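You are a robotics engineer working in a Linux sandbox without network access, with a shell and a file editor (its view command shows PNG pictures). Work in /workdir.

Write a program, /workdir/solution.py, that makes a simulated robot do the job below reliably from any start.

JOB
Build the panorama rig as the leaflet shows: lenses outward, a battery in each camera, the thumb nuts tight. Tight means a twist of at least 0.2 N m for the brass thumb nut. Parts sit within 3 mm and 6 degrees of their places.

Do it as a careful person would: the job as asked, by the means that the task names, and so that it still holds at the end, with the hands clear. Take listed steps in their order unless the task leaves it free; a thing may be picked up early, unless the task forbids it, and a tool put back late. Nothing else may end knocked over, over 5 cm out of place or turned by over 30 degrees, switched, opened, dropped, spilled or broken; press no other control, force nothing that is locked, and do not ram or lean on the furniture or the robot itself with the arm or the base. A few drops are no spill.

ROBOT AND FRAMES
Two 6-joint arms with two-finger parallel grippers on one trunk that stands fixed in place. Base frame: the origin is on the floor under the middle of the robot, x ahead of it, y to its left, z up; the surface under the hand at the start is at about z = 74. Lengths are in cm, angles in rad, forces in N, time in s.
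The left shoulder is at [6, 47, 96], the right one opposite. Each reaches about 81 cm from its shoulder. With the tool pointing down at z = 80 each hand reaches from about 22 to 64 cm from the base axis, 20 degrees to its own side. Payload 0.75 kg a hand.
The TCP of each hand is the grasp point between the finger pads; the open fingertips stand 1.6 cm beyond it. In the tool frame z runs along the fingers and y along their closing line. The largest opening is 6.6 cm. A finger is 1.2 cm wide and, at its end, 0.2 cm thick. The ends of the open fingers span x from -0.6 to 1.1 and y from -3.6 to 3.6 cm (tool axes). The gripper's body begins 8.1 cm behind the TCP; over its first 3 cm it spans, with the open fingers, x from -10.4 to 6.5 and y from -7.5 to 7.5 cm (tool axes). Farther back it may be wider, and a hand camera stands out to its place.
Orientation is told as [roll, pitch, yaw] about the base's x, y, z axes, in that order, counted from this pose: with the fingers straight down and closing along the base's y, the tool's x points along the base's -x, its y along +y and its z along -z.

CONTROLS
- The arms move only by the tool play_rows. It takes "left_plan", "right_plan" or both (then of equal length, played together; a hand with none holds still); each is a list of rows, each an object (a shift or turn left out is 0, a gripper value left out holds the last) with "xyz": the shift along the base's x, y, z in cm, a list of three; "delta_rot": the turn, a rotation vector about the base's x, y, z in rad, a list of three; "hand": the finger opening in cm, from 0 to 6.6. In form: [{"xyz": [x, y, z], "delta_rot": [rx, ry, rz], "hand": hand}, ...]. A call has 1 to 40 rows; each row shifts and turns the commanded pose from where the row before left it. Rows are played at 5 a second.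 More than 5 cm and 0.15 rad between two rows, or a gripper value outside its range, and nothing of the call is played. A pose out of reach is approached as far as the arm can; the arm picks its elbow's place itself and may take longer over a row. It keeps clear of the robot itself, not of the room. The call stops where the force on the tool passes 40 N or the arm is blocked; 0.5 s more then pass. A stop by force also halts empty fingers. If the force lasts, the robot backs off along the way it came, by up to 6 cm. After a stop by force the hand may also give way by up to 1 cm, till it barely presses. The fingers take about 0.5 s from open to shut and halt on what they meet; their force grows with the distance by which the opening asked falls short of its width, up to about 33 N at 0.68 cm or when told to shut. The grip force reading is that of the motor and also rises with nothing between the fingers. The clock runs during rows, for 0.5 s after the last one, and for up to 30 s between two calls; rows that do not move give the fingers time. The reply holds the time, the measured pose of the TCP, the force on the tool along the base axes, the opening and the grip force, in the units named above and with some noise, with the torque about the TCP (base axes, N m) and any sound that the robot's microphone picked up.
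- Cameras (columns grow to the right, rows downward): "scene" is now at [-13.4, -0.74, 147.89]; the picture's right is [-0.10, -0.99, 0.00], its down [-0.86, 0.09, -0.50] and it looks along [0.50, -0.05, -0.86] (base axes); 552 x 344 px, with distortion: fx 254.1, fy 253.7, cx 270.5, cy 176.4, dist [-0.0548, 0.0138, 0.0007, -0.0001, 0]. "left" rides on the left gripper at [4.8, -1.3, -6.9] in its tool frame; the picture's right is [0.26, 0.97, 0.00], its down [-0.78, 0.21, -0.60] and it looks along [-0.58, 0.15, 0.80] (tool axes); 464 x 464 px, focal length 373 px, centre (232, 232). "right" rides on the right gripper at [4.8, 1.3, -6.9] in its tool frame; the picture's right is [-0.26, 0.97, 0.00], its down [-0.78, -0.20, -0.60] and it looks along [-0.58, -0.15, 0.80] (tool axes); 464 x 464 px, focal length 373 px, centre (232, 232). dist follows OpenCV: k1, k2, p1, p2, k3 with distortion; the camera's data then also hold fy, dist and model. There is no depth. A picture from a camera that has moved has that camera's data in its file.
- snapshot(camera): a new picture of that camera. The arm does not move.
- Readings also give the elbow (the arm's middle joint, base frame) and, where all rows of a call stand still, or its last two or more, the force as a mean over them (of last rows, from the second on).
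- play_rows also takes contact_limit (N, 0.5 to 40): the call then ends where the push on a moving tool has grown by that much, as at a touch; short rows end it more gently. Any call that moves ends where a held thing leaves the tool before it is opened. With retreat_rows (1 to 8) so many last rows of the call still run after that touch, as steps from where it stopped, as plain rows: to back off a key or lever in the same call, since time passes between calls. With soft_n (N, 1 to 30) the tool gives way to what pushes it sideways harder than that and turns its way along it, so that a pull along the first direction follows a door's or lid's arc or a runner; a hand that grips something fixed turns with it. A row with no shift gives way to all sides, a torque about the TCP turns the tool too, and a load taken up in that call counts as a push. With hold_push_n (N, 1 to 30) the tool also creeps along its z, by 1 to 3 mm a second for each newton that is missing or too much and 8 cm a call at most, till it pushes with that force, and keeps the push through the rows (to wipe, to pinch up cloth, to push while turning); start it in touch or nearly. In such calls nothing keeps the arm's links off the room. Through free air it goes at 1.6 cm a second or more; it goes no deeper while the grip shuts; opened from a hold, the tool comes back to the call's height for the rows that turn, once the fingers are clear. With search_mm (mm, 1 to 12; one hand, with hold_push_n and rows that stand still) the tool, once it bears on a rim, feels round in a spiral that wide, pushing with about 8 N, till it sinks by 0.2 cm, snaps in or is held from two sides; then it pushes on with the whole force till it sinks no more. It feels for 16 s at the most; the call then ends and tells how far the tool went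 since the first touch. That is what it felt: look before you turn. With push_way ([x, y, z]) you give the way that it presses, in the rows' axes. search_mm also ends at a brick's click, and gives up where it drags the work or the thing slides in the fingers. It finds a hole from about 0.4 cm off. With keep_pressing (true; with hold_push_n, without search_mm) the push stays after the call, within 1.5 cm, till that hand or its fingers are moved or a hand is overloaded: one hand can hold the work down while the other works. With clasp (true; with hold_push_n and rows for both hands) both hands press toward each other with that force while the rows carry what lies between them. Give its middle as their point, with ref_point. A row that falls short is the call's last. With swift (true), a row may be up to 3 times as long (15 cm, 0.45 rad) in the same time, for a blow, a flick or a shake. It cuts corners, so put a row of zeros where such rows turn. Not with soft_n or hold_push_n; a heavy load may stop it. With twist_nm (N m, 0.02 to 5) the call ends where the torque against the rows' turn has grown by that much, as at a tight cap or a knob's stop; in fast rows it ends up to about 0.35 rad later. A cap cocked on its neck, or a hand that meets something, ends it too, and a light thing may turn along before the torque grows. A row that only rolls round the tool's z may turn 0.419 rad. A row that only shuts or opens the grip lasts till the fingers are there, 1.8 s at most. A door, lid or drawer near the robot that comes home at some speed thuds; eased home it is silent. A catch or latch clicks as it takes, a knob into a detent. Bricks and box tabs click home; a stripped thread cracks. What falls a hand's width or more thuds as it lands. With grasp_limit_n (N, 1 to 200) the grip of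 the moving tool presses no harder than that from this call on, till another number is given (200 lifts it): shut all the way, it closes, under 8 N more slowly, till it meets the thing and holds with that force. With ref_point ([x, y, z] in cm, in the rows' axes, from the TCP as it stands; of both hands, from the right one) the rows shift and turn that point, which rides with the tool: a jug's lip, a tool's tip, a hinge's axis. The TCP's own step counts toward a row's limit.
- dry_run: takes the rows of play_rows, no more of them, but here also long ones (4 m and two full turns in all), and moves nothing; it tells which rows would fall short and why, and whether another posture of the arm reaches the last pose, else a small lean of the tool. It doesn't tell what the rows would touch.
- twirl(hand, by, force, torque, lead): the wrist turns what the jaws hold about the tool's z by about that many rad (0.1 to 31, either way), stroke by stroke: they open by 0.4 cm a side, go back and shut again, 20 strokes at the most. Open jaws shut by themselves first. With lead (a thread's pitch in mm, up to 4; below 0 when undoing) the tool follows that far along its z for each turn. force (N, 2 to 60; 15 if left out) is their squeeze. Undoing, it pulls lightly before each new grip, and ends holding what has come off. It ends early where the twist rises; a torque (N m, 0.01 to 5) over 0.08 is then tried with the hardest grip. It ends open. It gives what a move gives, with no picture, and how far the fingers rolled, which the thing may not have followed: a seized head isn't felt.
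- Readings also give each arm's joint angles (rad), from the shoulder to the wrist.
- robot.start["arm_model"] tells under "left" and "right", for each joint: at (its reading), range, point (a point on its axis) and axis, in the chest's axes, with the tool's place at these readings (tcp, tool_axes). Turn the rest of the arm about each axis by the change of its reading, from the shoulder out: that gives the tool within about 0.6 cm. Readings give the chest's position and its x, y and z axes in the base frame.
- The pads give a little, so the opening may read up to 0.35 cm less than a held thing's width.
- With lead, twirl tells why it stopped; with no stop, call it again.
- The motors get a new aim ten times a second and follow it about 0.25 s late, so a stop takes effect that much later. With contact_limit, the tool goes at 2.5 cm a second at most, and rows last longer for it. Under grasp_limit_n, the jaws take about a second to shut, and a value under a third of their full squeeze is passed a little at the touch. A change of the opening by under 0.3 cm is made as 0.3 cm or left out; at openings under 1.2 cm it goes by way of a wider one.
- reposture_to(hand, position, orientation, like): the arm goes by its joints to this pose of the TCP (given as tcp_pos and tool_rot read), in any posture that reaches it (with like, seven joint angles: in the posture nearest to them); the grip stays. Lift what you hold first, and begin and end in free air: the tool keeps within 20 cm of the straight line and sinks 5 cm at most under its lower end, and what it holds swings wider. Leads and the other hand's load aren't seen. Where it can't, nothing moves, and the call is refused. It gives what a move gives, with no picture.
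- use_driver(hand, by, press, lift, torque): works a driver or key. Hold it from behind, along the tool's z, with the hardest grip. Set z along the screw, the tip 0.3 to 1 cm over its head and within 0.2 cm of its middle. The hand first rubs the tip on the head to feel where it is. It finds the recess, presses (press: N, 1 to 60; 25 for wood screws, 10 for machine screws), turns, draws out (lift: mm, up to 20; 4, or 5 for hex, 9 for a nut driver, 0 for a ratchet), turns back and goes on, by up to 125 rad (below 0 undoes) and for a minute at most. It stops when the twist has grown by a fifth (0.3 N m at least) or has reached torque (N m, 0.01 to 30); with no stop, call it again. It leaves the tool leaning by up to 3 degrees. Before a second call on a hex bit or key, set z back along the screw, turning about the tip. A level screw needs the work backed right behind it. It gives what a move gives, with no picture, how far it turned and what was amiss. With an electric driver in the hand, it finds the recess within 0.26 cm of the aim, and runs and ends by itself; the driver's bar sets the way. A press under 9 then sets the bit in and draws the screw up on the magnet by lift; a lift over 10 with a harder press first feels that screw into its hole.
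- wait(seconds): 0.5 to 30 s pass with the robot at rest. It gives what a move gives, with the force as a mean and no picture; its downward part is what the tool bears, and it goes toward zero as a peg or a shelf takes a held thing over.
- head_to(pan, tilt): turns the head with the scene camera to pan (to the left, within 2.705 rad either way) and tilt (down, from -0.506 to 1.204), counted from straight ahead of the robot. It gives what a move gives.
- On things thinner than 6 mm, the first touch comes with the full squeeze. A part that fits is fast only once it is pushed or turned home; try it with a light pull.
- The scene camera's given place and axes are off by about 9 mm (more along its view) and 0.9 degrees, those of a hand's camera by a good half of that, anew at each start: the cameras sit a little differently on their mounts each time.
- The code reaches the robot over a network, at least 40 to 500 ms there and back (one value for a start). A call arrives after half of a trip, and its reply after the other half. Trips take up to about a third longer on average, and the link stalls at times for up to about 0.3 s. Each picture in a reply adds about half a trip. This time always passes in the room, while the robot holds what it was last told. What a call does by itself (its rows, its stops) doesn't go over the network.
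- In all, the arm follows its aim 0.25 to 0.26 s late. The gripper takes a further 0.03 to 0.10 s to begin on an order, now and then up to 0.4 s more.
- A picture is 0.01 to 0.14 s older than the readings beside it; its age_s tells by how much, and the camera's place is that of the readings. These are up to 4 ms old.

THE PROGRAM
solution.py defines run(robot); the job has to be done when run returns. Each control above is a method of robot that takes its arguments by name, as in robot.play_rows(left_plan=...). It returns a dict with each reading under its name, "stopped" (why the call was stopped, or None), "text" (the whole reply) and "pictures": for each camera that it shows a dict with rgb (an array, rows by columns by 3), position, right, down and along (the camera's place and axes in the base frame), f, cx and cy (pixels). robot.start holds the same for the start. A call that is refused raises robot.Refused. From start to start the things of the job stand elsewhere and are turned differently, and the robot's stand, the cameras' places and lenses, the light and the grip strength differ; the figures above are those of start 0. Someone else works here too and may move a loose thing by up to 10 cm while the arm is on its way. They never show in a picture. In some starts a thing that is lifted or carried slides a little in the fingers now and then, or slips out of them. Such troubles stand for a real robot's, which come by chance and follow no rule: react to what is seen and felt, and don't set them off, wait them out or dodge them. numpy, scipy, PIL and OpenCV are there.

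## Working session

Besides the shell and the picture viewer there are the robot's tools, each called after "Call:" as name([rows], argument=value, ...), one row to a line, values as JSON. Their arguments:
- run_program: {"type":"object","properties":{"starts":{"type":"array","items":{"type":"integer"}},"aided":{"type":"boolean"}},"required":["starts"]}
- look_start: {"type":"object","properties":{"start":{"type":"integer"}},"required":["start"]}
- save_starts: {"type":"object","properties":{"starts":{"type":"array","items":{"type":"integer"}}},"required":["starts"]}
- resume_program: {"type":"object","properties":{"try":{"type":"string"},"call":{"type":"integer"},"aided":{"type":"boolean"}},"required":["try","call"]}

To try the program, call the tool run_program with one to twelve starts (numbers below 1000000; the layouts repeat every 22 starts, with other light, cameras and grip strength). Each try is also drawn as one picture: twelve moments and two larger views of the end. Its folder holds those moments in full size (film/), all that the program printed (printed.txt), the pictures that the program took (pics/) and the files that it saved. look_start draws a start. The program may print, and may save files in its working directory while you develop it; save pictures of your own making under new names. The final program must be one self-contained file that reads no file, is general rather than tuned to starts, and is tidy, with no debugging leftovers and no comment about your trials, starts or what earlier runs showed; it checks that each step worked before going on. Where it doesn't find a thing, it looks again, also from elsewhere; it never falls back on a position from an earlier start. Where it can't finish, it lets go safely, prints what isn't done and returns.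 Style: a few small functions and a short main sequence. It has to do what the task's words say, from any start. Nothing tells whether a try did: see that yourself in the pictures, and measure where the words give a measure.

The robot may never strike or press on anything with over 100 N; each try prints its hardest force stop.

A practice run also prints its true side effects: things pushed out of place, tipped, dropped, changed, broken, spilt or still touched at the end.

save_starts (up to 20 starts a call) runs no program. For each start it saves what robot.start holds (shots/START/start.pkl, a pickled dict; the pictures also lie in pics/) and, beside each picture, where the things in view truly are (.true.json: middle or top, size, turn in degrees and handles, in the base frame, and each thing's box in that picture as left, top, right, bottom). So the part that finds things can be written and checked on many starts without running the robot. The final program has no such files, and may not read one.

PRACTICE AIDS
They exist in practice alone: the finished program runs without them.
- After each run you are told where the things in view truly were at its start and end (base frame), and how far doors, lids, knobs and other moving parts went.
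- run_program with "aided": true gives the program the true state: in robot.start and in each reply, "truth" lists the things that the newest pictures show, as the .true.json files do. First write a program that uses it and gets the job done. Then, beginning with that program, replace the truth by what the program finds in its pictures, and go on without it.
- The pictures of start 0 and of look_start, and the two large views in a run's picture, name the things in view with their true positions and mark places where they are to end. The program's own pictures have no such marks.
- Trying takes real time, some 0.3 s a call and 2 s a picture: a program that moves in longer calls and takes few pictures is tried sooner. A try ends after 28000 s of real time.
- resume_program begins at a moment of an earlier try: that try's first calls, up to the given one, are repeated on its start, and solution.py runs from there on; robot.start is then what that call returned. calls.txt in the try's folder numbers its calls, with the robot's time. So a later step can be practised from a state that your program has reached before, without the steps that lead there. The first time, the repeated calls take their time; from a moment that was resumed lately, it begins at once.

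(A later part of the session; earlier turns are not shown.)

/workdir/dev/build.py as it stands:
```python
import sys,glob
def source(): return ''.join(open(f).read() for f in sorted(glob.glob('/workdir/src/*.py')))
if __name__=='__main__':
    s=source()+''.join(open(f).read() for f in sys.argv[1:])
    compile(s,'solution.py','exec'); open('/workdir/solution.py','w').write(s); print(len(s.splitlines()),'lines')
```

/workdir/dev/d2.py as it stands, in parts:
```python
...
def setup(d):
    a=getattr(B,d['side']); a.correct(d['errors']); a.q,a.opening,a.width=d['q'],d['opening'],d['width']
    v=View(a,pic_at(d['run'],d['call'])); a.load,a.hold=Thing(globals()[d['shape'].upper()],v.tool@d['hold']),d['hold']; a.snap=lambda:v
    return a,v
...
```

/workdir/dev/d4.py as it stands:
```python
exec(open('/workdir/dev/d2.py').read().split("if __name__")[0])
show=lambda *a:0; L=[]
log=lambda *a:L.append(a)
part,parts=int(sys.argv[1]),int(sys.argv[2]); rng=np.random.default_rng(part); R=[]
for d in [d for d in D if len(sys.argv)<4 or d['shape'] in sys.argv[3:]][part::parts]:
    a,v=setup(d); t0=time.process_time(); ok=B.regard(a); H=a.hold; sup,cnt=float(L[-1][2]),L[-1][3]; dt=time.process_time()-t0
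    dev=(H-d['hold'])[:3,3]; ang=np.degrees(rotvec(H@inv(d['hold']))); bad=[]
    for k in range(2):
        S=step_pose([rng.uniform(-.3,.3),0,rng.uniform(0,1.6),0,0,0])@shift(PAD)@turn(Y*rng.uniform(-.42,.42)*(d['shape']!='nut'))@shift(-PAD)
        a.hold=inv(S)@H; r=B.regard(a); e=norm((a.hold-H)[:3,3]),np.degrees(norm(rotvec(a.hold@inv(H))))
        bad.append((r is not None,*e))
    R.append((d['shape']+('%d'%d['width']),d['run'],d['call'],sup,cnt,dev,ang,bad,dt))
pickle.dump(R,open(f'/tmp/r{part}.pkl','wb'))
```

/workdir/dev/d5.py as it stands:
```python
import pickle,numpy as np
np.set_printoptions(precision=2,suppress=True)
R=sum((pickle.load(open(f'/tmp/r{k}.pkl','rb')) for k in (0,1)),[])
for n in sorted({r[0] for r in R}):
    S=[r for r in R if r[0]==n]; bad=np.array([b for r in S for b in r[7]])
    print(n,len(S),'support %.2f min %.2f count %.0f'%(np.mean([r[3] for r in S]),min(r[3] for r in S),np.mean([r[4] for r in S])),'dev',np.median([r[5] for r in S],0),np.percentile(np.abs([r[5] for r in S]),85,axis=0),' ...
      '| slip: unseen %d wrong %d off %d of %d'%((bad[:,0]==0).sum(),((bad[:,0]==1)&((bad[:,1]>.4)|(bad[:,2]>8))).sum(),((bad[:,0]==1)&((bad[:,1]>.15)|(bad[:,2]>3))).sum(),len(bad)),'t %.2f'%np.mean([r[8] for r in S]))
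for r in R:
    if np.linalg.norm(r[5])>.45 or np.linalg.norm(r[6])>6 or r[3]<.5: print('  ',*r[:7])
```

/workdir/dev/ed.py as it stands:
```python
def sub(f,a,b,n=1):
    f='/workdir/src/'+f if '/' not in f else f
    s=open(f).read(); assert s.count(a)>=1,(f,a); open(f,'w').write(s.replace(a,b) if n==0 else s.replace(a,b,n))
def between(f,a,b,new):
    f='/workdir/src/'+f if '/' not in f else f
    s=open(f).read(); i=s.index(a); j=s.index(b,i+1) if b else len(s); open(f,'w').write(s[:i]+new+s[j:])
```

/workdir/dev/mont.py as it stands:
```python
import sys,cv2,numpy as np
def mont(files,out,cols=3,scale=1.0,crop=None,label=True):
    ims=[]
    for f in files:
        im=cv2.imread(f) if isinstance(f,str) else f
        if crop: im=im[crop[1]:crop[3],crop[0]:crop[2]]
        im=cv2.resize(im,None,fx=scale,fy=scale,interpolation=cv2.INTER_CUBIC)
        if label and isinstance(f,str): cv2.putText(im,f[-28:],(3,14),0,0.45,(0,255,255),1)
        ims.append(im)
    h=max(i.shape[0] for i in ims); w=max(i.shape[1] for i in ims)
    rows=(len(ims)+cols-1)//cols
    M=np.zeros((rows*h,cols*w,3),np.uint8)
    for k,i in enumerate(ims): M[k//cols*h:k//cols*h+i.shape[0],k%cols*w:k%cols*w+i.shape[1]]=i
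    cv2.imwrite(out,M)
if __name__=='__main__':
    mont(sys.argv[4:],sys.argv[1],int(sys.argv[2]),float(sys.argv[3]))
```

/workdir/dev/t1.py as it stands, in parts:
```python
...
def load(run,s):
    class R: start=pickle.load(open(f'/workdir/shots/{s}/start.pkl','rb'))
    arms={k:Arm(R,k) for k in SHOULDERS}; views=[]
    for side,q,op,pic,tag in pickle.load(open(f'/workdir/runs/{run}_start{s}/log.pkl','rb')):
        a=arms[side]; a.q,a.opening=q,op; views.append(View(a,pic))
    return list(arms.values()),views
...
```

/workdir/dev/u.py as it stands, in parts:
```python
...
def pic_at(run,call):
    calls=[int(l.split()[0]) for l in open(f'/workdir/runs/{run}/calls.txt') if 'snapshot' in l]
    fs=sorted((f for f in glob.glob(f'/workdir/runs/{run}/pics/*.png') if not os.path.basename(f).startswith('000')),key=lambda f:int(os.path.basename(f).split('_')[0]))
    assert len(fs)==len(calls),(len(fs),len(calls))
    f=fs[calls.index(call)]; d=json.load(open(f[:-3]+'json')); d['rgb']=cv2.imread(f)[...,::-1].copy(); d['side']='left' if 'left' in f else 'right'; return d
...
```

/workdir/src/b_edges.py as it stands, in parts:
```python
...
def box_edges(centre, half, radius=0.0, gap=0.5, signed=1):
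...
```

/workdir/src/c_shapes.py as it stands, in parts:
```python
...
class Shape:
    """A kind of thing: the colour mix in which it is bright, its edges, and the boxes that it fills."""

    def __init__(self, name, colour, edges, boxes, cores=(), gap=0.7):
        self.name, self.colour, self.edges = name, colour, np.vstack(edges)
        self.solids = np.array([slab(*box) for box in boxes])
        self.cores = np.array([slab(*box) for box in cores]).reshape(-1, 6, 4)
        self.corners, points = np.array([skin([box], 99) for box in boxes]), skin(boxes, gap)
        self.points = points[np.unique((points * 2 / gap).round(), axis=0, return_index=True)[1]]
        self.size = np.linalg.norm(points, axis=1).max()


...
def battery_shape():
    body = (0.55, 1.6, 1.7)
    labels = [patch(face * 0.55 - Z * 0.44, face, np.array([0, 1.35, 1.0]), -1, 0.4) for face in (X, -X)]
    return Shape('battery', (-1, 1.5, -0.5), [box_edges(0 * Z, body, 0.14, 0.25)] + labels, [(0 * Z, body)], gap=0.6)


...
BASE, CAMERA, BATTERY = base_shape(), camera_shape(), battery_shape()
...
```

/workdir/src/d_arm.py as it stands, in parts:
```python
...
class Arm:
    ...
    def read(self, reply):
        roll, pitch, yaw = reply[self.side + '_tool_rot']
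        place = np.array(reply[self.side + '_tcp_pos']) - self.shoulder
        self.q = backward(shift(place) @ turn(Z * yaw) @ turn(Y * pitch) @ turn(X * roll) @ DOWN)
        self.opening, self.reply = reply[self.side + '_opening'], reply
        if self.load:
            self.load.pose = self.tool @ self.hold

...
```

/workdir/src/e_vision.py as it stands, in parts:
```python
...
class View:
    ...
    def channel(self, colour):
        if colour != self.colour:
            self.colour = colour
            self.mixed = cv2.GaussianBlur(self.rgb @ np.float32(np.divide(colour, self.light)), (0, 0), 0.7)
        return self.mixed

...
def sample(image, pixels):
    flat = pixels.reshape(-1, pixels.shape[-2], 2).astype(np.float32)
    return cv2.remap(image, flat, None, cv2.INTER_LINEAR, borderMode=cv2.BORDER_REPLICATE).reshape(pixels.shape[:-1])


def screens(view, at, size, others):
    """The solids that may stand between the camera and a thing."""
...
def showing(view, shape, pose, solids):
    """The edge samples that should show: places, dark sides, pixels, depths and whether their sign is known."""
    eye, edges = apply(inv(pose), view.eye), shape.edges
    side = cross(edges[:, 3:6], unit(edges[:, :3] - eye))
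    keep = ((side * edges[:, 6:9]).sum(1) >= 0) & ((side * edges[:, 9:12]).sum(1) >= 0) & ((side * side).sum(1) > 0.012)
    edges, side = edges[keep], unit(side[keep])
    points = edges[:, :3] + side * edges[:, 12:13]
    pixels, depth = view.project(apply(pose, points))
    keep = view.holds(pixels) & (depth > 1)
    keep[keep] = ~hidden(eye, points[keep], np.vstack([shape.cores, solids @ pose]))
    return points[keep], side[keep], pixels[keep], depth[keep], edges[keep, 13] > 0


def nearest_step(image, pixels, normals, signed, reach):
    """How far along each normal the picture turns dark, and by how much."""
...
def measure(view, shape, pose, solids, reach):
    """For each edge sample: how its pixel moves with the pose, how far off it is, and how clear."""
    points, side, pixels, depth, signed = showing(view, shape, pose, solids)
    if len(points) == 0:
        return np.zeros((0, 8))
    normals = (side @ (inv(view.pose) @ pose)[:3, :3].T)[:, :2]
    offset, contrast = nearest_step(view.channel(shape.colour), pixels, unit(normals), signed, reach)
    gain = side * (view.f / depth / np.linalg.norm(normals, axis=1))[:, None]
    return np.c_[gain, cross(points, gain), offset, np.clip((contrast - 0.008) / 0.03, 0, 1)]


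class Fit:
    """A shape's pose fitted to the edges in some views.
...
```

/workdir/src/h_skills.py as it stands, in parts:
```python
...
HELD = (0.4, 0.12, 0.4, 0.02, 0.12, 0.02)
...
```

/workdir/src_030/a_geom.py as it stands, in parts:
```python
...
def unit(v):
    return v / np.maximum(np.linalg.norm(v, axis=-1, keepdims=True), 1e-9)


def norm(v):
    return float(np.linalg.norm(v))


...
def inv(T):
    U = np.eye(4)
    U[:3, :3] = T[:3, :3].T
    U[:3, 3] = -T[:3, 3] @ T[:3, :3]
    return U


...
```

View /workdir/view/a.png

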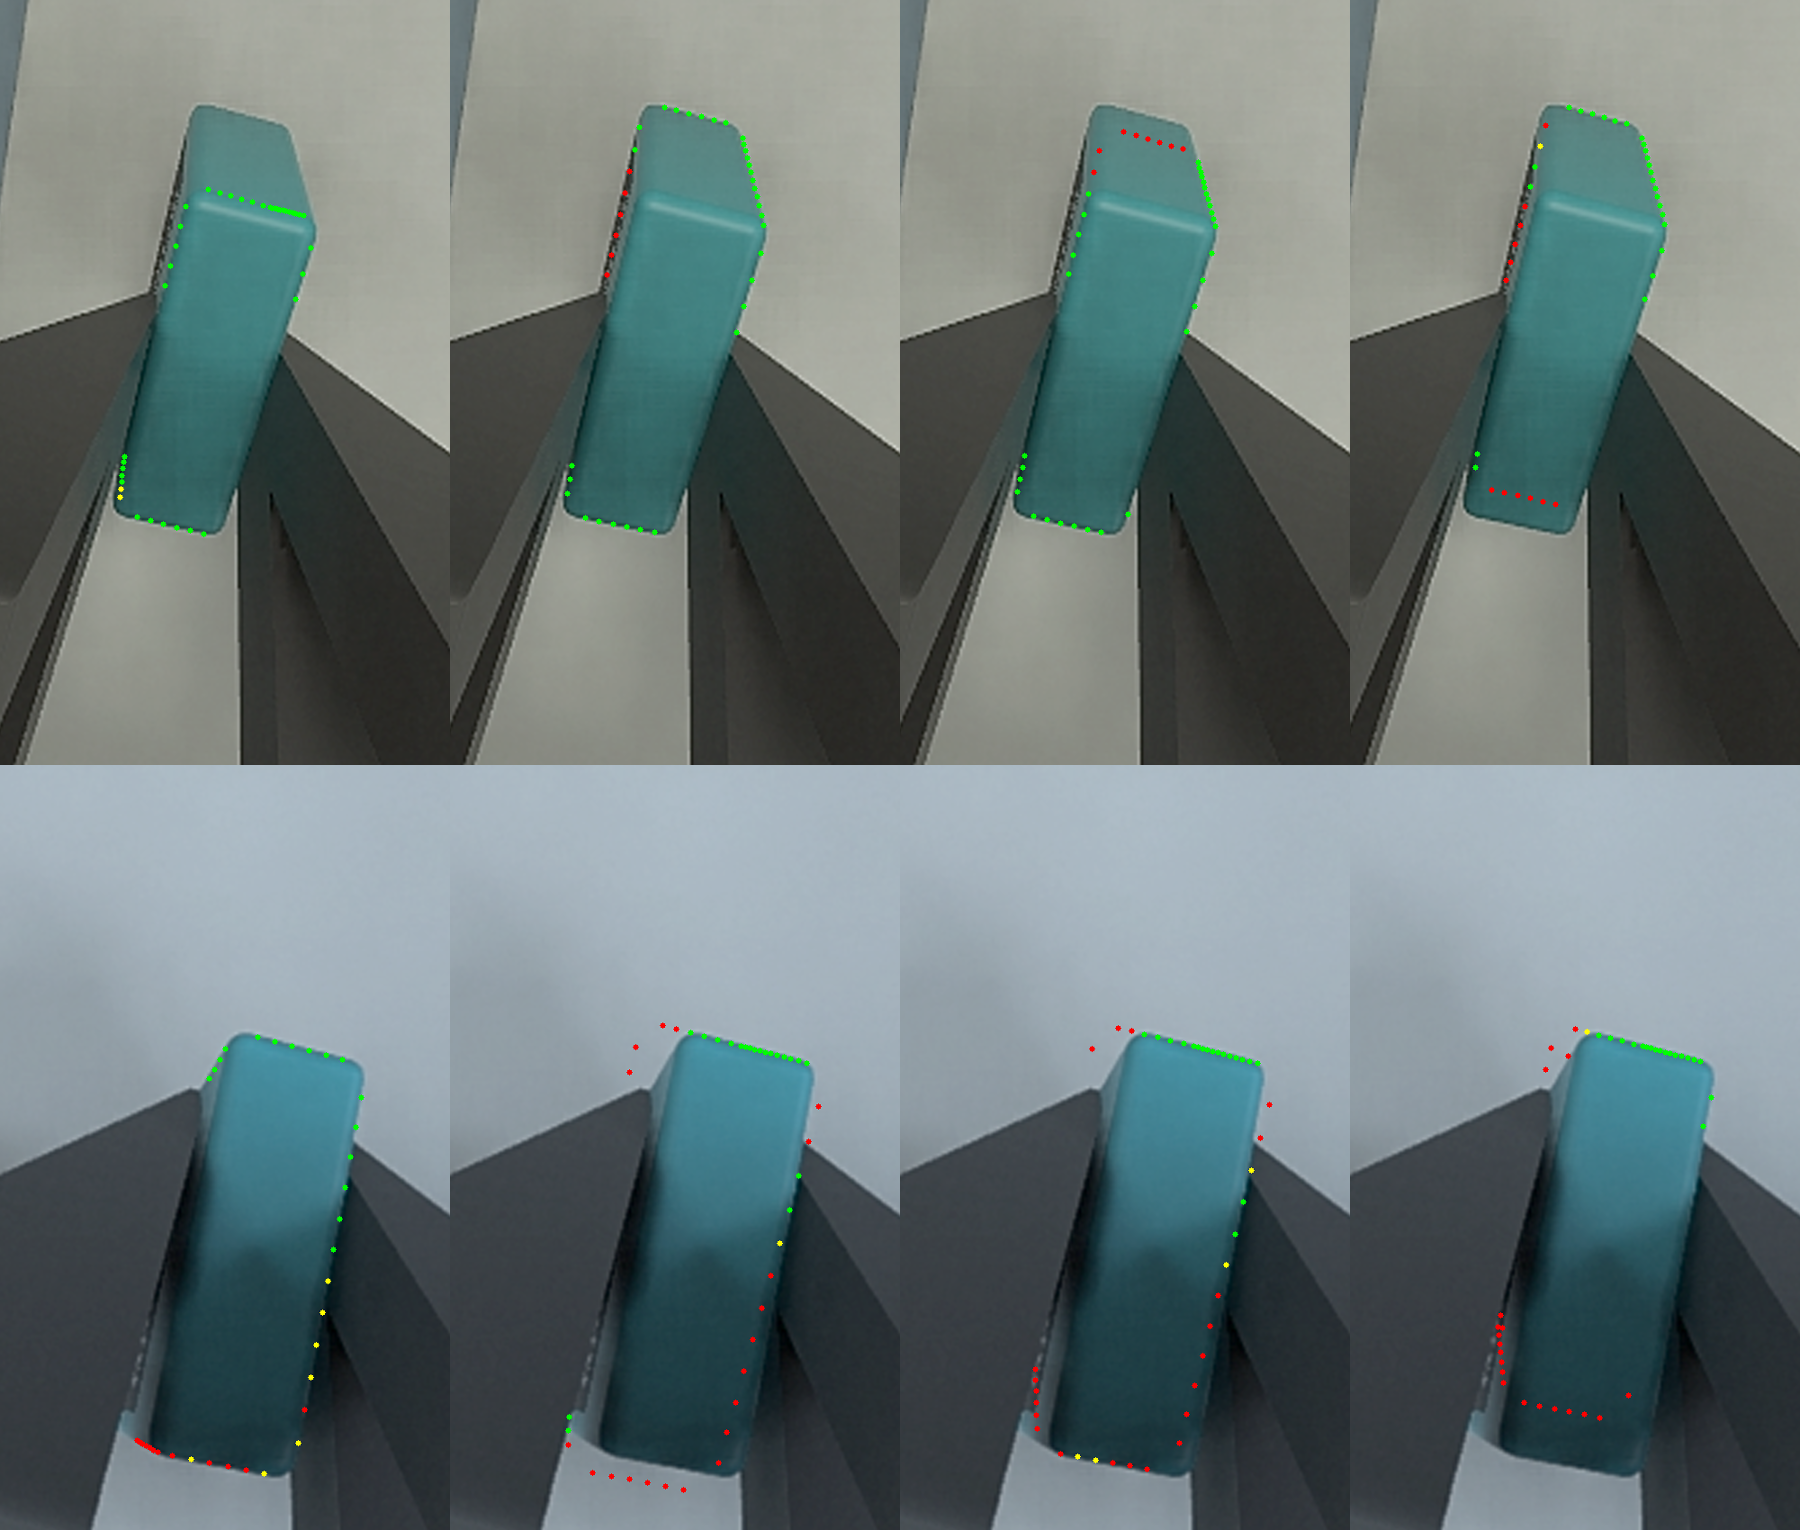

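```bash
cd /workdir && python3 - <<'E'
exec(open('/workdir/dev/ed.py').read())
sub('e_vision.py',"""    keep = ((side * edges[:, 6:9]).sum(1) >= 0) & ((side * edges[:, 9:12]).sum(1) >= 0) & ((side * side).sum(1) > 0.012)
""","""    keep = ((side * edges[:, 6:9]).sum(1) >= 0) & ((side * edges[:, 9:12]).sum(1) >= 0)
    keep &= np.linalg.norm(side, axis=1) > 0.05 + np.arange(len(edges)) * 0.309 % 0.5  # foreshortened edges get fewer
""")
E
(python3 dev/d4.py 0 2 battery tube &) ; python3 dev/d4.py 1 2 battery tube; sleep 5; python3 dev/d5.py
```

```text
battery1 115 support 0.70 min 0.49 count 42 dev [ 0.    0.02 -0.08] [0.06 0.03 0.16] swing85 1.3 | slip: unseen 0 wrong 0 off 6 of 230 t 0.15
battery3 19 support 0.80 min 0.62 count 62 dev [-0.02  0.02 -0.03] [0.21 0.03 0.27] swing85 6.4 | slip: unseen 0 wrong 2 off 2 of 38 t 0.16
tube1 27 support 0.71 min 0.59 count 62 dev [-0.06 -0.   -0.09] [0.1  0.03 0.17] swing85 0.6 | slip: unseen 0 wrong 0 off 8 of 54 t 0.16
   battery1 030_start12 756 0.71 38 [ 0.27  0.05 -0.4 ] [ 1.19  0.13 -0.09]
   battery1 030_start12 850 0.59 31 [ 0.16  0.11 -0.5 ] [ 1.23 -0.24  0.22]
   battery3 030_start13 628 0.78 37 [0.23 0.03 1.02] [ 0.11 23.93 -0.12]
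   battery1 030_start1 364 0.77 25 [-0.7   0.18  1.16] [ -1.15 -19.6    1.4 ]
   battery1 030_start1 465 0.68 34 [-0.02  0.03  0.56] [-0.47  0.21 -0.36]
   battery1 030_start9 442 0.49 33 [-0.07  0.03 -0.01] [ 0.05 -2.79 -0.05]
   battery3 030_start9 522 0.69 58 [0.24 0.   0.51] [-0.13  3.83  0.15]
   battery3 030_start11 414 0.76 41 [-0.27  0.02 -0.06] [ 0.12 -9.    0.11]
   battery3 030_start13 540 0.78 37 [0.21 0.04 1.05] [ 0.41 24.15 -0.51]
```

```bash
cd /workdir && cat > dev/d11.py <<'E'
exec(open('/workdir/dev/d2.py').read().split("if __name__")[0])
show=log=lambda *a:0
O=[];I=[]
for d in [d for d in D if d['shape']=='battery']:
    a,v=setup(d); f=Fit(BATTERY,a.load.pose,[v],(),(4,3,2,2),HELD,v.tool); sol=screens(v,a.load.at,3,())
    pts,side,px,dep,_=showing(v,BATTERY,f.pose,sol); m=measure(v,BATTERY,f.pose,sol,2); ok=(m[:,7]>.8)&(np.abs(m[:,6])<1)
    n=unit((side @ (inv(v.pose) @ f.pose)[:3, :3].T)[:, :2]); ch=v.channel(BATTERY.colour)
    if ok.sum()<5: continue
    o,i=sample(ch,(px+3*n)[ok][None])[0],sample(ch,(px-3*n)[ok][None])[0]; O+=list(o); I+=list(i)
    if d['call']==364: print(ch[[115,118,120,122,130,150,200],[235,235,235,235,235,228,215]], o,i)
print(np.percentile(O,[1,5,25,50,75,90,95,99]).round(2),np.percentile(I,[1,5,25,50,75,95]).round(2))
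E
python3 dev/d11.py
```

```text
[0.35 0.37 0.37 0.43 0.43 0.41 0.3 ] [0.06 0.07 0.06 0.06 0.07 0.06 0.05 0.05 0.06 0.07 0.08 0.08 0.08 0.08 0.04 0.07 0.07 0.07 0.07 0.07 0.07 0.07] [0.28 0.28 0.29 0.29 0.29 0.29 0.27 0.25 0.25 0.23 0.25 0.25 0.29 0.3  0.39 0.4  0.42 0.44 0.32 0.33 0.35 0.43]
[-0.01  0.    0.02  0.04  0.06  0.08  0.09  0.13] [0.1  0.17 0.24 0.3  0.37 0.52]
```

```bash
cd /workdir && python3 - <<'E'
exec(open('/workdir/dev/ed.py').read())
sub('c_shapes.py','''    """A kind of thing: the colour mix in which it is bright, its edges, and the boxes that it fills."""

    def __init__(self, name, colour, edges, boxes, cores=(), gap=0.7):
        self.name, self.colour, self.edges = name, colour, np.vstack(edges)
''','''    """A kind of thing: the colour mix in which it is bright, its edges, and the boxes that it fills.

    The `cores` hide its own edges; what lies beyond an edge is no brighter than `ground`.
    """

    def __init__(self, name, colour, edges, boxes, cores=(), gap=0.7, ground=np.inf):
        self.name, self.colour, self.edges, self.ground = name, colour, np.vstack(edges), ground
''')
sub('c_shapes.py',"""    return Shape('battery', (-1, 1.5, -0.5), [box_edges(0 * Z, body, 0.14, 0.25)] + labels, [(0 * Z, body)], gap=0.6)""",
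"""    edges = [box_edges(0 * Z, body, 0.14, 0.25), *labels]
    return Shape('battery', (-1, 1.5, -0.5), edges, [(0 * Z, body)], gap=0.6, ground=0.2)""")
sub('e_vision.py',"""    offset, contrast = nearest_step(view.channel(shape.colour), pixels, unit(normals), signed, reach)
""","""    image = view.channel(shape.colour)
    offset, contrast = nearest_step(image, pixels, unit(normals), signed, reach)
    contrast *= sample(image, pixels + (offset[:, None] + 2) * unit(normals)) < shape.ground
""")
E
(python3 dev/d4.py 0 2 battery &) ; python3 dev/d4.py 1 2 battery; sleep 5; python3 dev/d5.py
```

```text
battery1 115 support 0.70 min 0.47 count 42 dev [ 0.    0.02 -0.08] [0.06 0.03 0.16] swing85 1.3 | slip: unseen 0 wrong 0 off 7 of 230 t 0.18
battery3 19 support 0.80 min 0.62 count 62 dev [-0.02  0.02 -0.03] [0.21 0.03 0.27] swing85 6.4 | slip: unseen 0 wrong 0 off 1 of 38 t 0.20
   battery1 030_start1 364 0.66 30 [-0.    0.02  0.61] [-0.2  -3.71 -0.48]
   battery1 030_start1 465 0.68 34 [-0.02  0.03  0.56] [-0.47  0.21 -0.36]
   battery1 030_start9 442 0.47 33 [-0.07  0.03 -0.01] [ 0.06 -2.8  -0.05]
   battery3 030_start9 522 0.69 58 [0.24 0.   0.51] [-0.13  3.83  0.15]
   battery3 030_start11 414 0.76 41 [-0.27  0.02 -0.07] [ 0.26 -9.02  0.21]
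   battery3 030_start13 628 0.78 37 [0.23 0.03 1.02] [ 0.11 23.93 -0.12]
   battery1 030_start12 756 0.71 38 [ 0.27  0.05 -0.4 ] [ 1.19  0.13 -0.09]
   battery1 030_start12 850 0.58 31 [ 0.16  0.11 -0.5 ] [ 1.21 -0.26  0.21]
   battery3 030_start13 540 0.78 37 [0.21 0.04 1.05] [ 0.41 24.15 -0.51]
```

```bash
cd /workdir && cat dev/f2.py; rm -rf /tmp/srcf && cp -r src /tmp/srcf; cat dev/p1.py | head -70
```

```text
from f1 import *
import u
def upgrade(b):
    d=b.__dict__; d.pop('base',None)
    for t in b.things+[b.mat]: t.tight,t.failed_grips,t.times_parked=False,[],0
    for v in d.get('views',[]): v.colour=None
    for a in b.arms: a.width=0
    b.site=b.base.pose; b.table=inside(b.mat.pose,(-21,-61),(45,61))&~inside(b.leaflet.pose,(0,-22),(40,22)); return b
if __name__=='__main__':
  for s in sys.argv[1:]:
    b=upgrade(sv(s)); b.things=b.others(*b.clutter()); L=[]
    u.log=lambda *a:L.append(a); t0=time.process_time()
    d=b.find(b.views,[],None); print('doubt',s,np.round(d).tolist())
    if d: b.find(b.views,d,None)
    report(b,s)
    print('   %.0fs'%(time.process_time()-t0),' '.join(n[:3]+':'+','.join('%d'%(100*a[3]) for a in L if a[1]==n) for n in('plate','camera','battery','nut')),flush=True)
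    del b.views; dump(b,f'/workdir/dev/w{s}.pkl')
from u import *
import u
def mock(s,verbose=False,b=None):
    b=b or undump(f'dev/w{s}.pkl',None); legs=[]
    u.log=print if verbose else (lambda *a:0); u.mark_state=lambda b:0
    def pick(thing,arm,grip):
        arm.load=thing; T=thing.pose@grip.pose; legs.append('%s%s%.0f%s'%(thing.shape.name[:3],arm.side[0].upper(),np.degrees(np.arccos(min(1,-T[2,2]))),'*%.1f'%grip.cost if grip.cost>=1 else '')); return True
    def put(arm,pose): arm.load.pose=levelled(arm.load.shape,pose); arm.load=None; legs[-1]+='>'
    def ins(bench,leg,host,seat): leg.thing.pose=host.pose@seat; leg.thing.fitted=True; leg.arm.load=None; legs[-1]=legs[-1].replace('R0','').replace('R1 ','')
    b.pick,b.put,u.insert,b.search=pick,put,ins,lambda:0
    t0=time.process_time()
    try: prepare_site(b)
    except Stuck as e: print(s,'STUCK',e)
    for sh in JOINTS:
        try: install(b,sh)
        except Stuck as e:
            print(s,'STUCK',e,[(t.at.round(1).tolist(),round(np.degrees(np.arccos(t.pose[2,2])))) for t in b.all(sh)])
            for t,(h,seat) in zip(b.all(sh),free_seats(b,sh)): t.pose=h.pose@seat; t.fitted=True
    print(s,'%.0fs'%(time.process_time()-t0),len(legs),'base',b.base.at[:2].round(),'%.0f'%norm((b.base.at-b.right.shoulder)[:2]),' '.join(l for l in legs if len(l)>3 and l[3:] not in('R1','R2','L0>','L1>')),flush=True)
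    return b
if __name__=='__main__':
    for s in sys.argv[1:]: mock(s)
```

```bash
cd /workdir && cat dev/f1.py | head -30; mkdir -p /tmp/wb && cp dev/w*.pkl /tmp/wb/; export OMP_NUM_THREADS=1 OPENBLAS_NUM_THREADS=1; (python3 dev/f2.py 0 1 2 3 4 5 6 7 8 9 > /tmp/fa.txt 2>&1 &) ; python3 dev/f2.py 10 11 12 13 14 15 16 17 18 19 > /tmp/fb.txt 2>&1; sleep 20; cat /tmp/fa.txt /tmp/fb.txt | cut -c1-260
```

```text
from u import *
import u
def mid(t): return apply(t.pose,(t.shape.points.min(0)+t.shape.points.max(0))/2)
def alltruth(s):
    out=[]
    for c in('scene','left','right'):
        for t in json.load(open(f'/workdir/shots/{s}/pics/000_{c}.true.json'))['things']:
            if not any(o['name']==t['name'] and norm(np.subtract(o['centre'],t['centre']))<.3 for o in out): out.append(t)
    return out
NAMES={'rig camera':CAMERA,'teal battery':BATTERY,'blue top plate':PLATE,'brass thumb nut':NUT}
def report(b,s):
    print('== start',s,'mat',b.mat.at[:2],'base',b.base.at[:2],{sh.name:len(b.all(sh)) for sh in (PLATE,CAMERA,BATTERY,NUT)})
    for t in alltruth(s):
        sh=NAMES.get(t['name'])
        if not sh: continue
        m=min(b.all(sh),key=lambda x:norm(mid(x)-t['centre']),default=None)
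        if m is None or norm(mid(m)-t['centre'])>1.5+(sh is PLATE): print('   MISS',sh.name,t['centre'],'tilt',t['tilt'],'yaw',t['yaw']); continue
        tilt=np.degrees(np.arccos(m.pose[2,2])); dy=(np.degrees(yaw_of(m.pose))+90-t['yaw']+180)%360-180
        if abs(tilt-t['tilt'])>6 or (sh is CAMERA and tilt<30 and abs(dy)>6): print('   WRONG',sh.name,t['centre'],'tilt',t['tilt'],round(tilt),'dyaw',round(dy))

if __name__=='__main__':
  for s in sys.argv[1:]:
    b=sv(s); report(b,s)
doubt 0 []
== start 0 mat [44.67 -7.19] base [48.66 -7.22] {'plate': 1, 'camera': 6, 'battery': 6, 'nut': 3}
   8s pla:70 cam:90,37,35,80,32,86,78,84,77 bat:69,66,63,64,73,66 nut:78,77,84
doubt 1 []
== start 1 mat [43.83 -6.92] base [48.92 -5.87] {'plate': 1, 'camera': 6, 'battery': 6, 'nut': 3}
   7s pla:78 cam:85,36,78,84,33,87,81,75 bat:65,69,69,71,61,57 nut:72,71,75
doubt 2 []
== start 2 mat [49.1  -7.06] base [53.12 -7.07] {'plate': 1, 'camera': 6, 'battery': 6, 'nut': 3}
   7s pla:70 cam:86,80,80,78,32,75,79 bat:66,70,70,74,65,62 nut:82,79,78
doubt 3 []
== start 3 mat [50.2  -0.93] base [54.25 -0.7 ] {'plate': 1, 'camera': 6, 'battery': 6, 'nut': 3}
   8s pla:73 cam:86,34,84,68,75,71,78 bat:65,67,55,64,60,66 nut:70,72,65
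doubt 4 [[53.0, 30.0, 76.0]]
== start 4 mat [48.3  -9.06] base [52.35 -9.12] {'plate': 1, 'camera': 6, 'battery': 6, 'nut': 3}
   10s pla:76 cam:73,34,42,33,71,73,82,70,70 bat:75,67,78,55,71,35,67,55 nut:72,71,62
doubt 5 []
== start 5 mat [47.79 -7.29] base [51.8  -7.32] {'plate': 1, 'camera': 6, 'battery': 6, 'nut': 3}
   8s pla:77 cam:82,37,43,78,32,73,83,83,81 bat:56,63,72,65,68,64 nut:71,71,66
doubt 6 []
== start 6 mat [48.58 -1.52] base [55.48 -0.69] {'plate': 1, 'camera': 6, 'battery': 6, 'nut': 3}
   7s pla:75 cam:84,81,36,82,76,32,80,85 bat:68,57,66,74,75,67 nut:76,78,77
doubt 7 [[51.0, 30.0, 76.0], [59.0, 30.0, 76.0]]
== start 7 mat [ 49.22 -11.97] base [ 53.22 -12.05] {'plate': 1, 'camera': 6, 'battery': 6, 'nut': 3}
   11s pla:76 cam:91,77,69,41,75,80,74 bat:60,59,69,54,65,50,54,50 nut:74,75,75
doubt 8 [[67.0, 33.0, 76.0], [68.0, 32.0, 76.0]]
== start 8 mat [49.88 -2.05] base [53.9  -2.05] {'plate': 1, 'camera': 6, 'battery': 6, 'nut': 3}
   MISS plate [53.5, -24.9, 76.2] tilt 0 yaw -70.0
   10s pla:74 cam:74,87,81,83,77,79 bat:61,74,75,51,61,62,34,51,34 nut:66,67,63
doubt 9 [[43.0, -53.0, 76.0]]
== start 9 mat [ 49.33 -12.35] base [ 53.33 -12.21] {'plate': 1, 'camera': 6, 'battery': 6, 'nut': 3}
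   7s pla:76 cam:72,85,81,74,75,81 bat:72,75,65,62,63,73 nut:72,50,65,50
doubt 10 [[53.0, 30.0, 78.0], [45.0, 39.0, 75.0], [47.0, 20.0, 76.0], [23.0, -37.0, 76.0]]
== start 10 mat [43.52 -2.5 ] base [47.48 -2.62] {'plate': 1, 'camera': 6, 'battery': 6, 'nut': 3}
   WRONG battery [42.1, 37.9, 76.5] tilt 0 49 dyaw -4
   13s pla:70 cam:85,71,86,30,75,68,77,40,35,31,68 bat:56,57,59,61,54,57,74 nut:72,68,64
doubt 11 [[39.0, -41.0, 75.0]]
== start 11 mat [49.1  -0.49] base [53.12 -0.52] {'plate': 1, 'camera': 6, 'battery': 6, 'nut': 3}
   7s pla:74 cam:77,35,90,76,76,84,79 bat:60,60,65,66,63,73 nut:72,60,73,67
doubt 12 []
== start 12 mat [49.22 -2.38] base [53.21 -2.46] {'plate': 1, 'camera': 6, 'battery': 6, 'nut': 3}
   7s pla:73 cam:74,33,78,73,74,72,79 bat:62,65,66,68,70,59 nut:64,65,64
doubt 13 []
== start 13 mat [49.2   0.27] base [53.23  0.21] {'plate': 1, 'camera': 6, 'battery': 6, 'nut': 3}
   6s pla:75 cam:77,77,31,79,85,80,85 bat:61,76,65,67,77,74 nut:72,75,82
doubt 14 [[30.0, 37.0, 76.0], [29.0, 36.0, 76.0]]
== start 14 mat [44.12 -7.31] base [50.23 -5.05] {'plate': 1, 'camera': 5, 'battery': 6, 'nut': 3}
   MISS camera [28.9, 37.6, 75.5] tilt 80 yaw -148.0
   11s pla:73 cam:78,42,80,40,85,72,75,60,37 bat:65,71,72,63,76,65 nut:77,76,68
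doubt 15 [[39.0, 35.0, 76.0]]
== start 15 mat [44.02 -6.84] base [47.99 -6.88] {'plate': 1, 'camera': 6, 'battery': 5, 'nut': 3}
   MISS battery [39.3, 35.3, 75.7] tilt 0 yaw 14.0
   9s pla:75 cam:76,79,73,30,89,79,73 bat:56,45,57,55,56,61,45 nut:69,67,73
doubt 16 []
== start 16 mat [49.56 -1.7 ] base [55.38 -4.1 ] {'plate': 1, 'camera': 6, 'battery': 6, 'nut': 3}
   7s pla:71 cam:81,72,74,79,32,82,76 bat:62,64,63,66,68,62 nut:78,74,71
doubt 17 []
== start 17 mat [49.75 -0.14] base [53.76 -0.03] {'plate': 1, 'camera': 6, 'battery': 6, 'nut': 3}
   8s pla:77 cam:40,87,33,32,84,82,82,74,77 bat:60,66,67,57,61,75 nut:76,75,63
doubt 18 []
== start 18 mat [44.27 -5.64] base [48.25 -5.6 ] {'plate': 1, 'camera': 6, 'battery': 6, 'nut': 3}
   8s pla:73 cam:79,75,82,78,36,84,73 bat:64,62,67,66,65,69 nut:74,75,70
doubt 19 []
== start 19 mat [44.97 -5.54] base [48.96 -5.54] {'plate': 1, 'camera': 6, 'battery': 6, 'nut': 3}
   7s pla:72 cam:69,85,85,73,78,82 bat:66,68,69,68,61,79 nut:81,84,79
```

```bash
cd /workdir && awk -F'[][]' '$2>=120 && $2<=260' runs/030_start12/log.txt | cut -c1-210 | head -70; python3 - <<'E'
import pickle
s=pickle.load(open('/workdir/shots/0/start.pkl','rb'))
for side in('left','right'): print([j['range'] for j in s['arm_model'][side]['joints']] if 'joints' in s['arm_model'][side] else s['arm_model'][side])
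E
```

```text
[122]   shut nut right [ 0.05 -0.03  0.06] 2.5 (2.6, 2.6, 0.26) lean 1
[125]   hold nut 0.55 32 [-0.02 -0.01  0.  ] [ 0.01 -0.16 -0.  ] 2.5
[127]   down [-0.24 -0.42 -0.24]
[130]   refit nut 0.77 50 [-0.03  0.04 -0.11] [-0.31 -0.13  0.35]
[130] route base [2.88]
[130] leg base [53.18 -2.47 74.8 ] right -> [ 50.75 -31.75  74.8 ] 0
[133]   refit base 0.88 159 [-0.02  0.02  0.04] [-0.07  0.    0.05]
[137]   shut base right [-0.04  0.05  0.03] 3.2 (3.18, 3.18, 0.25) lean 14
[138] STOP right stopped in row 5 (right hand): the held thing left the tool; the commanded pose is now the measured one [-3.2, -3.9, 0.3] [47.89 -5.1  79.94]
[139] LOST base [53.22 -2.35 77.23]
[139] search {'base': 1} [array([53.22, -2.35, 77.23])]
[150]     base [52.89 -1.62 74.85] 0.8 1728 0
[150] route base [3.29]
[150] leg base [52.89 -1.62 74.85] right -> [ 50.75 -31.75  74.8 ] 0
[153]   refit base 0.22 103 [ 0.63 -1.78 -0.02] [-1.23 -0.99 -3.89]
[153] LOST base [52.89 -1.62 74.85]
[153] search {'base': 1} [array([52.89, -1.62, 74.85])]
[163]     base [52.27 -1.53 74.81] 0.85 1731 0
[163] route base [2.87]
[163] leg base [52.27 -1.53 74.81] right -> [ 50.75 -31.75  74.8 ] 0
[165]   refit base 0.91 109 [-0.1  -0.11 -0.01] [-0.32  0.06 -0.01]
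[169] MISSED base [-0.96 -0.51  0.21] [7.6, 8.5, -2.1]
[171] route base [2.87]
[171] leg base [52.17 -1.64 74.8 ] right -> [ 50.75 -31.75  74.8 ] 0
[173]   refit base 0.90 161 [ 0.17 -0.05  0.06] [ 0.19 -0.26 -0.28]
[179]   shut base right [-0.19 -0.02  0.05] 3.2 (3.18, 3.18, 0.25) lean 14
[183]   hold base 0.79 101 [ 0.08  0.02 -0.02] [-0.16  0.12  0.59] 3.2
[185]   down [ 0.05 -0.11  0.12]
[188]   refit base 0.90 166 [-0.06  0.02  0.08] [-0.03 -0.07 -0.  ]
[188] === STATE 188 492.6
[188] route camera [7.69 6.01 6.6  6.01 6.01 6.01]
[188] leg camera [57.41 29.   78.12] left -> [35.75 -0.25 78.1 ] None
[191]   refit camera 0.87 60 [0.05 0.04 0.09] [0.82 0.11 0.31]
[195]   shut camera left [-0.05  0.1   0.  ] 3.04 (3.1, 3.1, 0.0) lean 1
[198]   hold camera 0.87 59 [ 0.02 -0.03 -0.04] [ 0.94  0.18 -0.01] 3.04
[200]   down [-0.29 -0.03  0.11]
[203]   refit camera 0.74 88 [-0.05  0.    0.01] [ 0.    0.08 -0.35]
[203] === STATE 203 500.5
[203] route camera [7.69 6.6  6.8  6.61 2.01 6.81]
[203] leg camera [35.41 -0.28 78.11] right -> [ 46.81 -36.31  79.18] 1
[206]   refit camera 0.83 75 [0.03 0.02 0.01] [-0.28 -0.08 -0.01]
[211]   shut camera right [0.02 0.11 0.13] 3.04 (3.1, 3.1, 0.0) lean 0
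[215]   hold camera 0.73 62 [ 0.02  0.09 -0.12] [-1.27  1.07  0.31] 3.04
[215]   refit base 0.64 13 [ 0.04 -0.    0.04] [-0.04  0.05  0.18]
[216]     ready mm [ 0.17 -1.    4.8 ] rot [-0.34  0.15  0.11] F [1.5, -0.3, 2.5] 
[217]     peck mm [ 0.19  1.22 -9.38] rot [-0.13 -0.23  0.15] F [-1.4, 0.6, 4.1] 
[218]     down mm [ 0.35  1.3  -9.47] rot [-0.04 -0.31  0.15] F [-3.0, 0.5, 10.0] 
[221]   refit camera 0.84 72 [ 0.02 -0.01 -0.01] [ 1.26  0.01 -0.29]
[221] === STATE 221 577.7
[221] route camera [7.69 6.01 6.6  6.01 6.01]
[221] leg camera [51.23 18.83 78.12] left -> [35.75 -0.25 78.1 ] None
[224]   refit camera 0.88 78 [0.02 0.   0.04] [-0.2   0.35 -0.35]
[227]   shut camera left [-0.12 -0.14 -0.01] 4.52 (4.6, 4.6, 0.0) lean 0
[230]   hold camera 0.91 65 [-0.04 -0.01 -0.11] [-0.16 -0.49 -0.08] 4.52
[232]   down [-0.08 -0.    0.09]
[235]   refit camera 0.86 74 [-0.09  0.07  0.  ] [-0.17  0.35 -0.2 ]
[235] === STATE 235 583.3
[235] route camera [7.69 6.6  6.6  6.61 2.01]
[235] leg camera [35.59 -0.19 78.1 ] right -> [ 56.63 -32.97  79.22] 2
[238]   refit camera 0.89 60 [ 0.01 -0.01  0.02] [0.26 0.02 0.11]
[245]   shut camera right [-0.01 -0.02  0.24] 3.04 (3.1, 3.1, 0.0) lean 0
[249]   hold camera 0.83 58 [0.05 0.01 0.18] [-0.39  0.85  0.14] 3.04
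[249]   refit base 0.86 49 [ 0.01 -0.03  0.03] [-0.04 -0.08 -0.08]
[250]     ready mm [ 0.2  -0.04  3.83] rot [ 0.2  -0.34  0.02] F [1.8, 0.2, 2.4] 
[251]     peck mm [ -0.52   0.3  -10.02] rot [ 0.08  0.22 -0.02] F [-1.1, -0.8, 1.5] 
[252]     down mm [ -0.12   0.29 -10.82] rot [ 0.06  0.1  -0.01] F [-2.2, -1.7, 5.2] 
[255]   refit camera 0.85 63 [ 0.03  0.   -0.13] [ 0.04 -0.01 -0.05]
[255] === STATE 255 660.2
[255] route camera [7.7  6.02 6.41 6.02]
[255] leg camera [42.27 36.22 78.11] left -> [35.75 -0.25 78.1 ] None
{'at': [0.92782, 0.39898, 0.0, 1.24355, 0.0, 1.52332, 0.92345], 'range': [[-3.05433, 3.05433], [-1.81514, 1.22173], [0.0, 0.0], [0.03491, 3.10669], [-3.05433, 3.05433], [-1.8326, 2.19911], [-3.05433, 3.05433]], 'point': [[6.0, 47.0, -4.8], [6.0, 47.0, 0.0], [6.0, 47.0, 0.0], [16.28, 33.28, 25.33], [28.24, 17.31, 23.9], [34.22, 9.33, 23.18], [34.07, 9.53, 12.71]], 'axis': [[0.0, 0.0, -1.0], [0.8004, 0.5995, 0.0], [0.0, 0.0, 0.0], [0.8004, 0.5995, 0.0], [-0.598, 0.7983, 0.0716], [0.8004, 0.5995, 0.0001], [0.0144, -0.0194, 0.9997]], 'slides': [False, False, False, False, False, False, False], 'tcp': [33.94, 9.72, 3.21], 'tool_axes': [[-0.9999, 0.0035, 0.0137], [0.0038, 0.9998, 0.0193], [-0.0136, 0.0194, -0.9997]]}
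{'at': [0.86935, 0.07156, 0.0, 1.41197, 0.0007, 1.67726, 0.86464], 'range': [[-3.05433, 3.05433], [-1.81514, 1.22173], [0.0, 0.0], [0.03491, 3.10669], [-3.05433, 3.05433], [-1.8326, 2.19911], [-3.05433, 3.05433]], 'point': [[6.0, -47.0, -4.81], [6.0, -47.0, 0.0], [6.0, -47.0, 0.0], [11.22, -40.82, 29.5], [24.07, -25.6, 31.24], [30.5, -17.99, 32.11], [30.37, -18.14, 21.64]], 'axis': [[0.0, 0.0, 1.0], [-0.764, 0.6453, 0.0], [0.0, 0.0, 0.0], [-0.764, 0.6453, 0.0], [0.6428, 0.7611, 0.0872], [-0.764, 0.6452, 0.0007], [-0.0128, -0.0142, -0.9998]], 'slides': [False, False, False, False, False, False, False], 'tcp': [30.25, -18.27, 12.14], 'tool_axes': [[-0.9999, -0.004, 0.0121], [-0.0041, 0.9999, -0.0141], [-0.012, -0.0142, -0.9998]]}
```

```bash
cd /workdir && python3 dev/mont.py 2>/dev/null; python3 - <<'E'
exec(open('/workdir/dev/u.py').read())
fs=[f for f in sorted(glob.glob('runs/030_start12/ov/*base*')) if int(os.path.basename(f)[:4]) in(133,153,165,173)]
ims=[cv2.resize(cv2.imread(f),(600,600)) for f in fs]+[cv2.resize(pic_at('030_start12',c)['rgb'][...,::-1],(600,600)) for c in(142,150)]
mont(ims,'view/a.png',3,1)
E
sed -n 136,180p runs/030_start12/calls.txt | tr '\n' ';'
```

```text
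136 371.8 s play_rows;137 373.2 s play_rows;138 375.9 s play_rows;139 377.2 s play_rows;140 378.3 s reposture_to;141 386.8 s play_rows;142 387.2 s snapshot;143 390.9 s play_rows;144 391.2 s snapshot;145 395.5 s play_rows;146 395.9 s snapshot;147 400.2 s play_rows;148 400.6 s snapshot;149 404.1 s play_rows;150 404.4 s snapshot;151 412.1 s play_rows;152 413.8 s play_rows;153 414.2 s snapshot;154 420.3 s play_rows;155 420.7 s snapshot;156 424.4 s play_rows;157 424.8 s snapshot;158 429.1 s play_rows;159 429.5 s snapshot;160 433.8 s play_rows;161 434.1 s snapshot;162 437.8 s play_rows;163 438.2 s snapshot;164 447.8 s play_rows;165 448.1 s snapshot;166 450.4 s play_rows;167 452.1 s play_rows;168 453.8 s play_rows;169 455.1 s play_rows;170 456.4 s play_rows;171 458.6 s play_rows;172 464.6 s play_rows;173 465.0 s snapshot;174 467.3 s play_rows;175 468.6 s play_rows;176 469.9 s play_rows;177 471.1 s play_rows;178 472.8 s play_rows;179 474.3 s play_rows;180 476.0 s play_rows;
```

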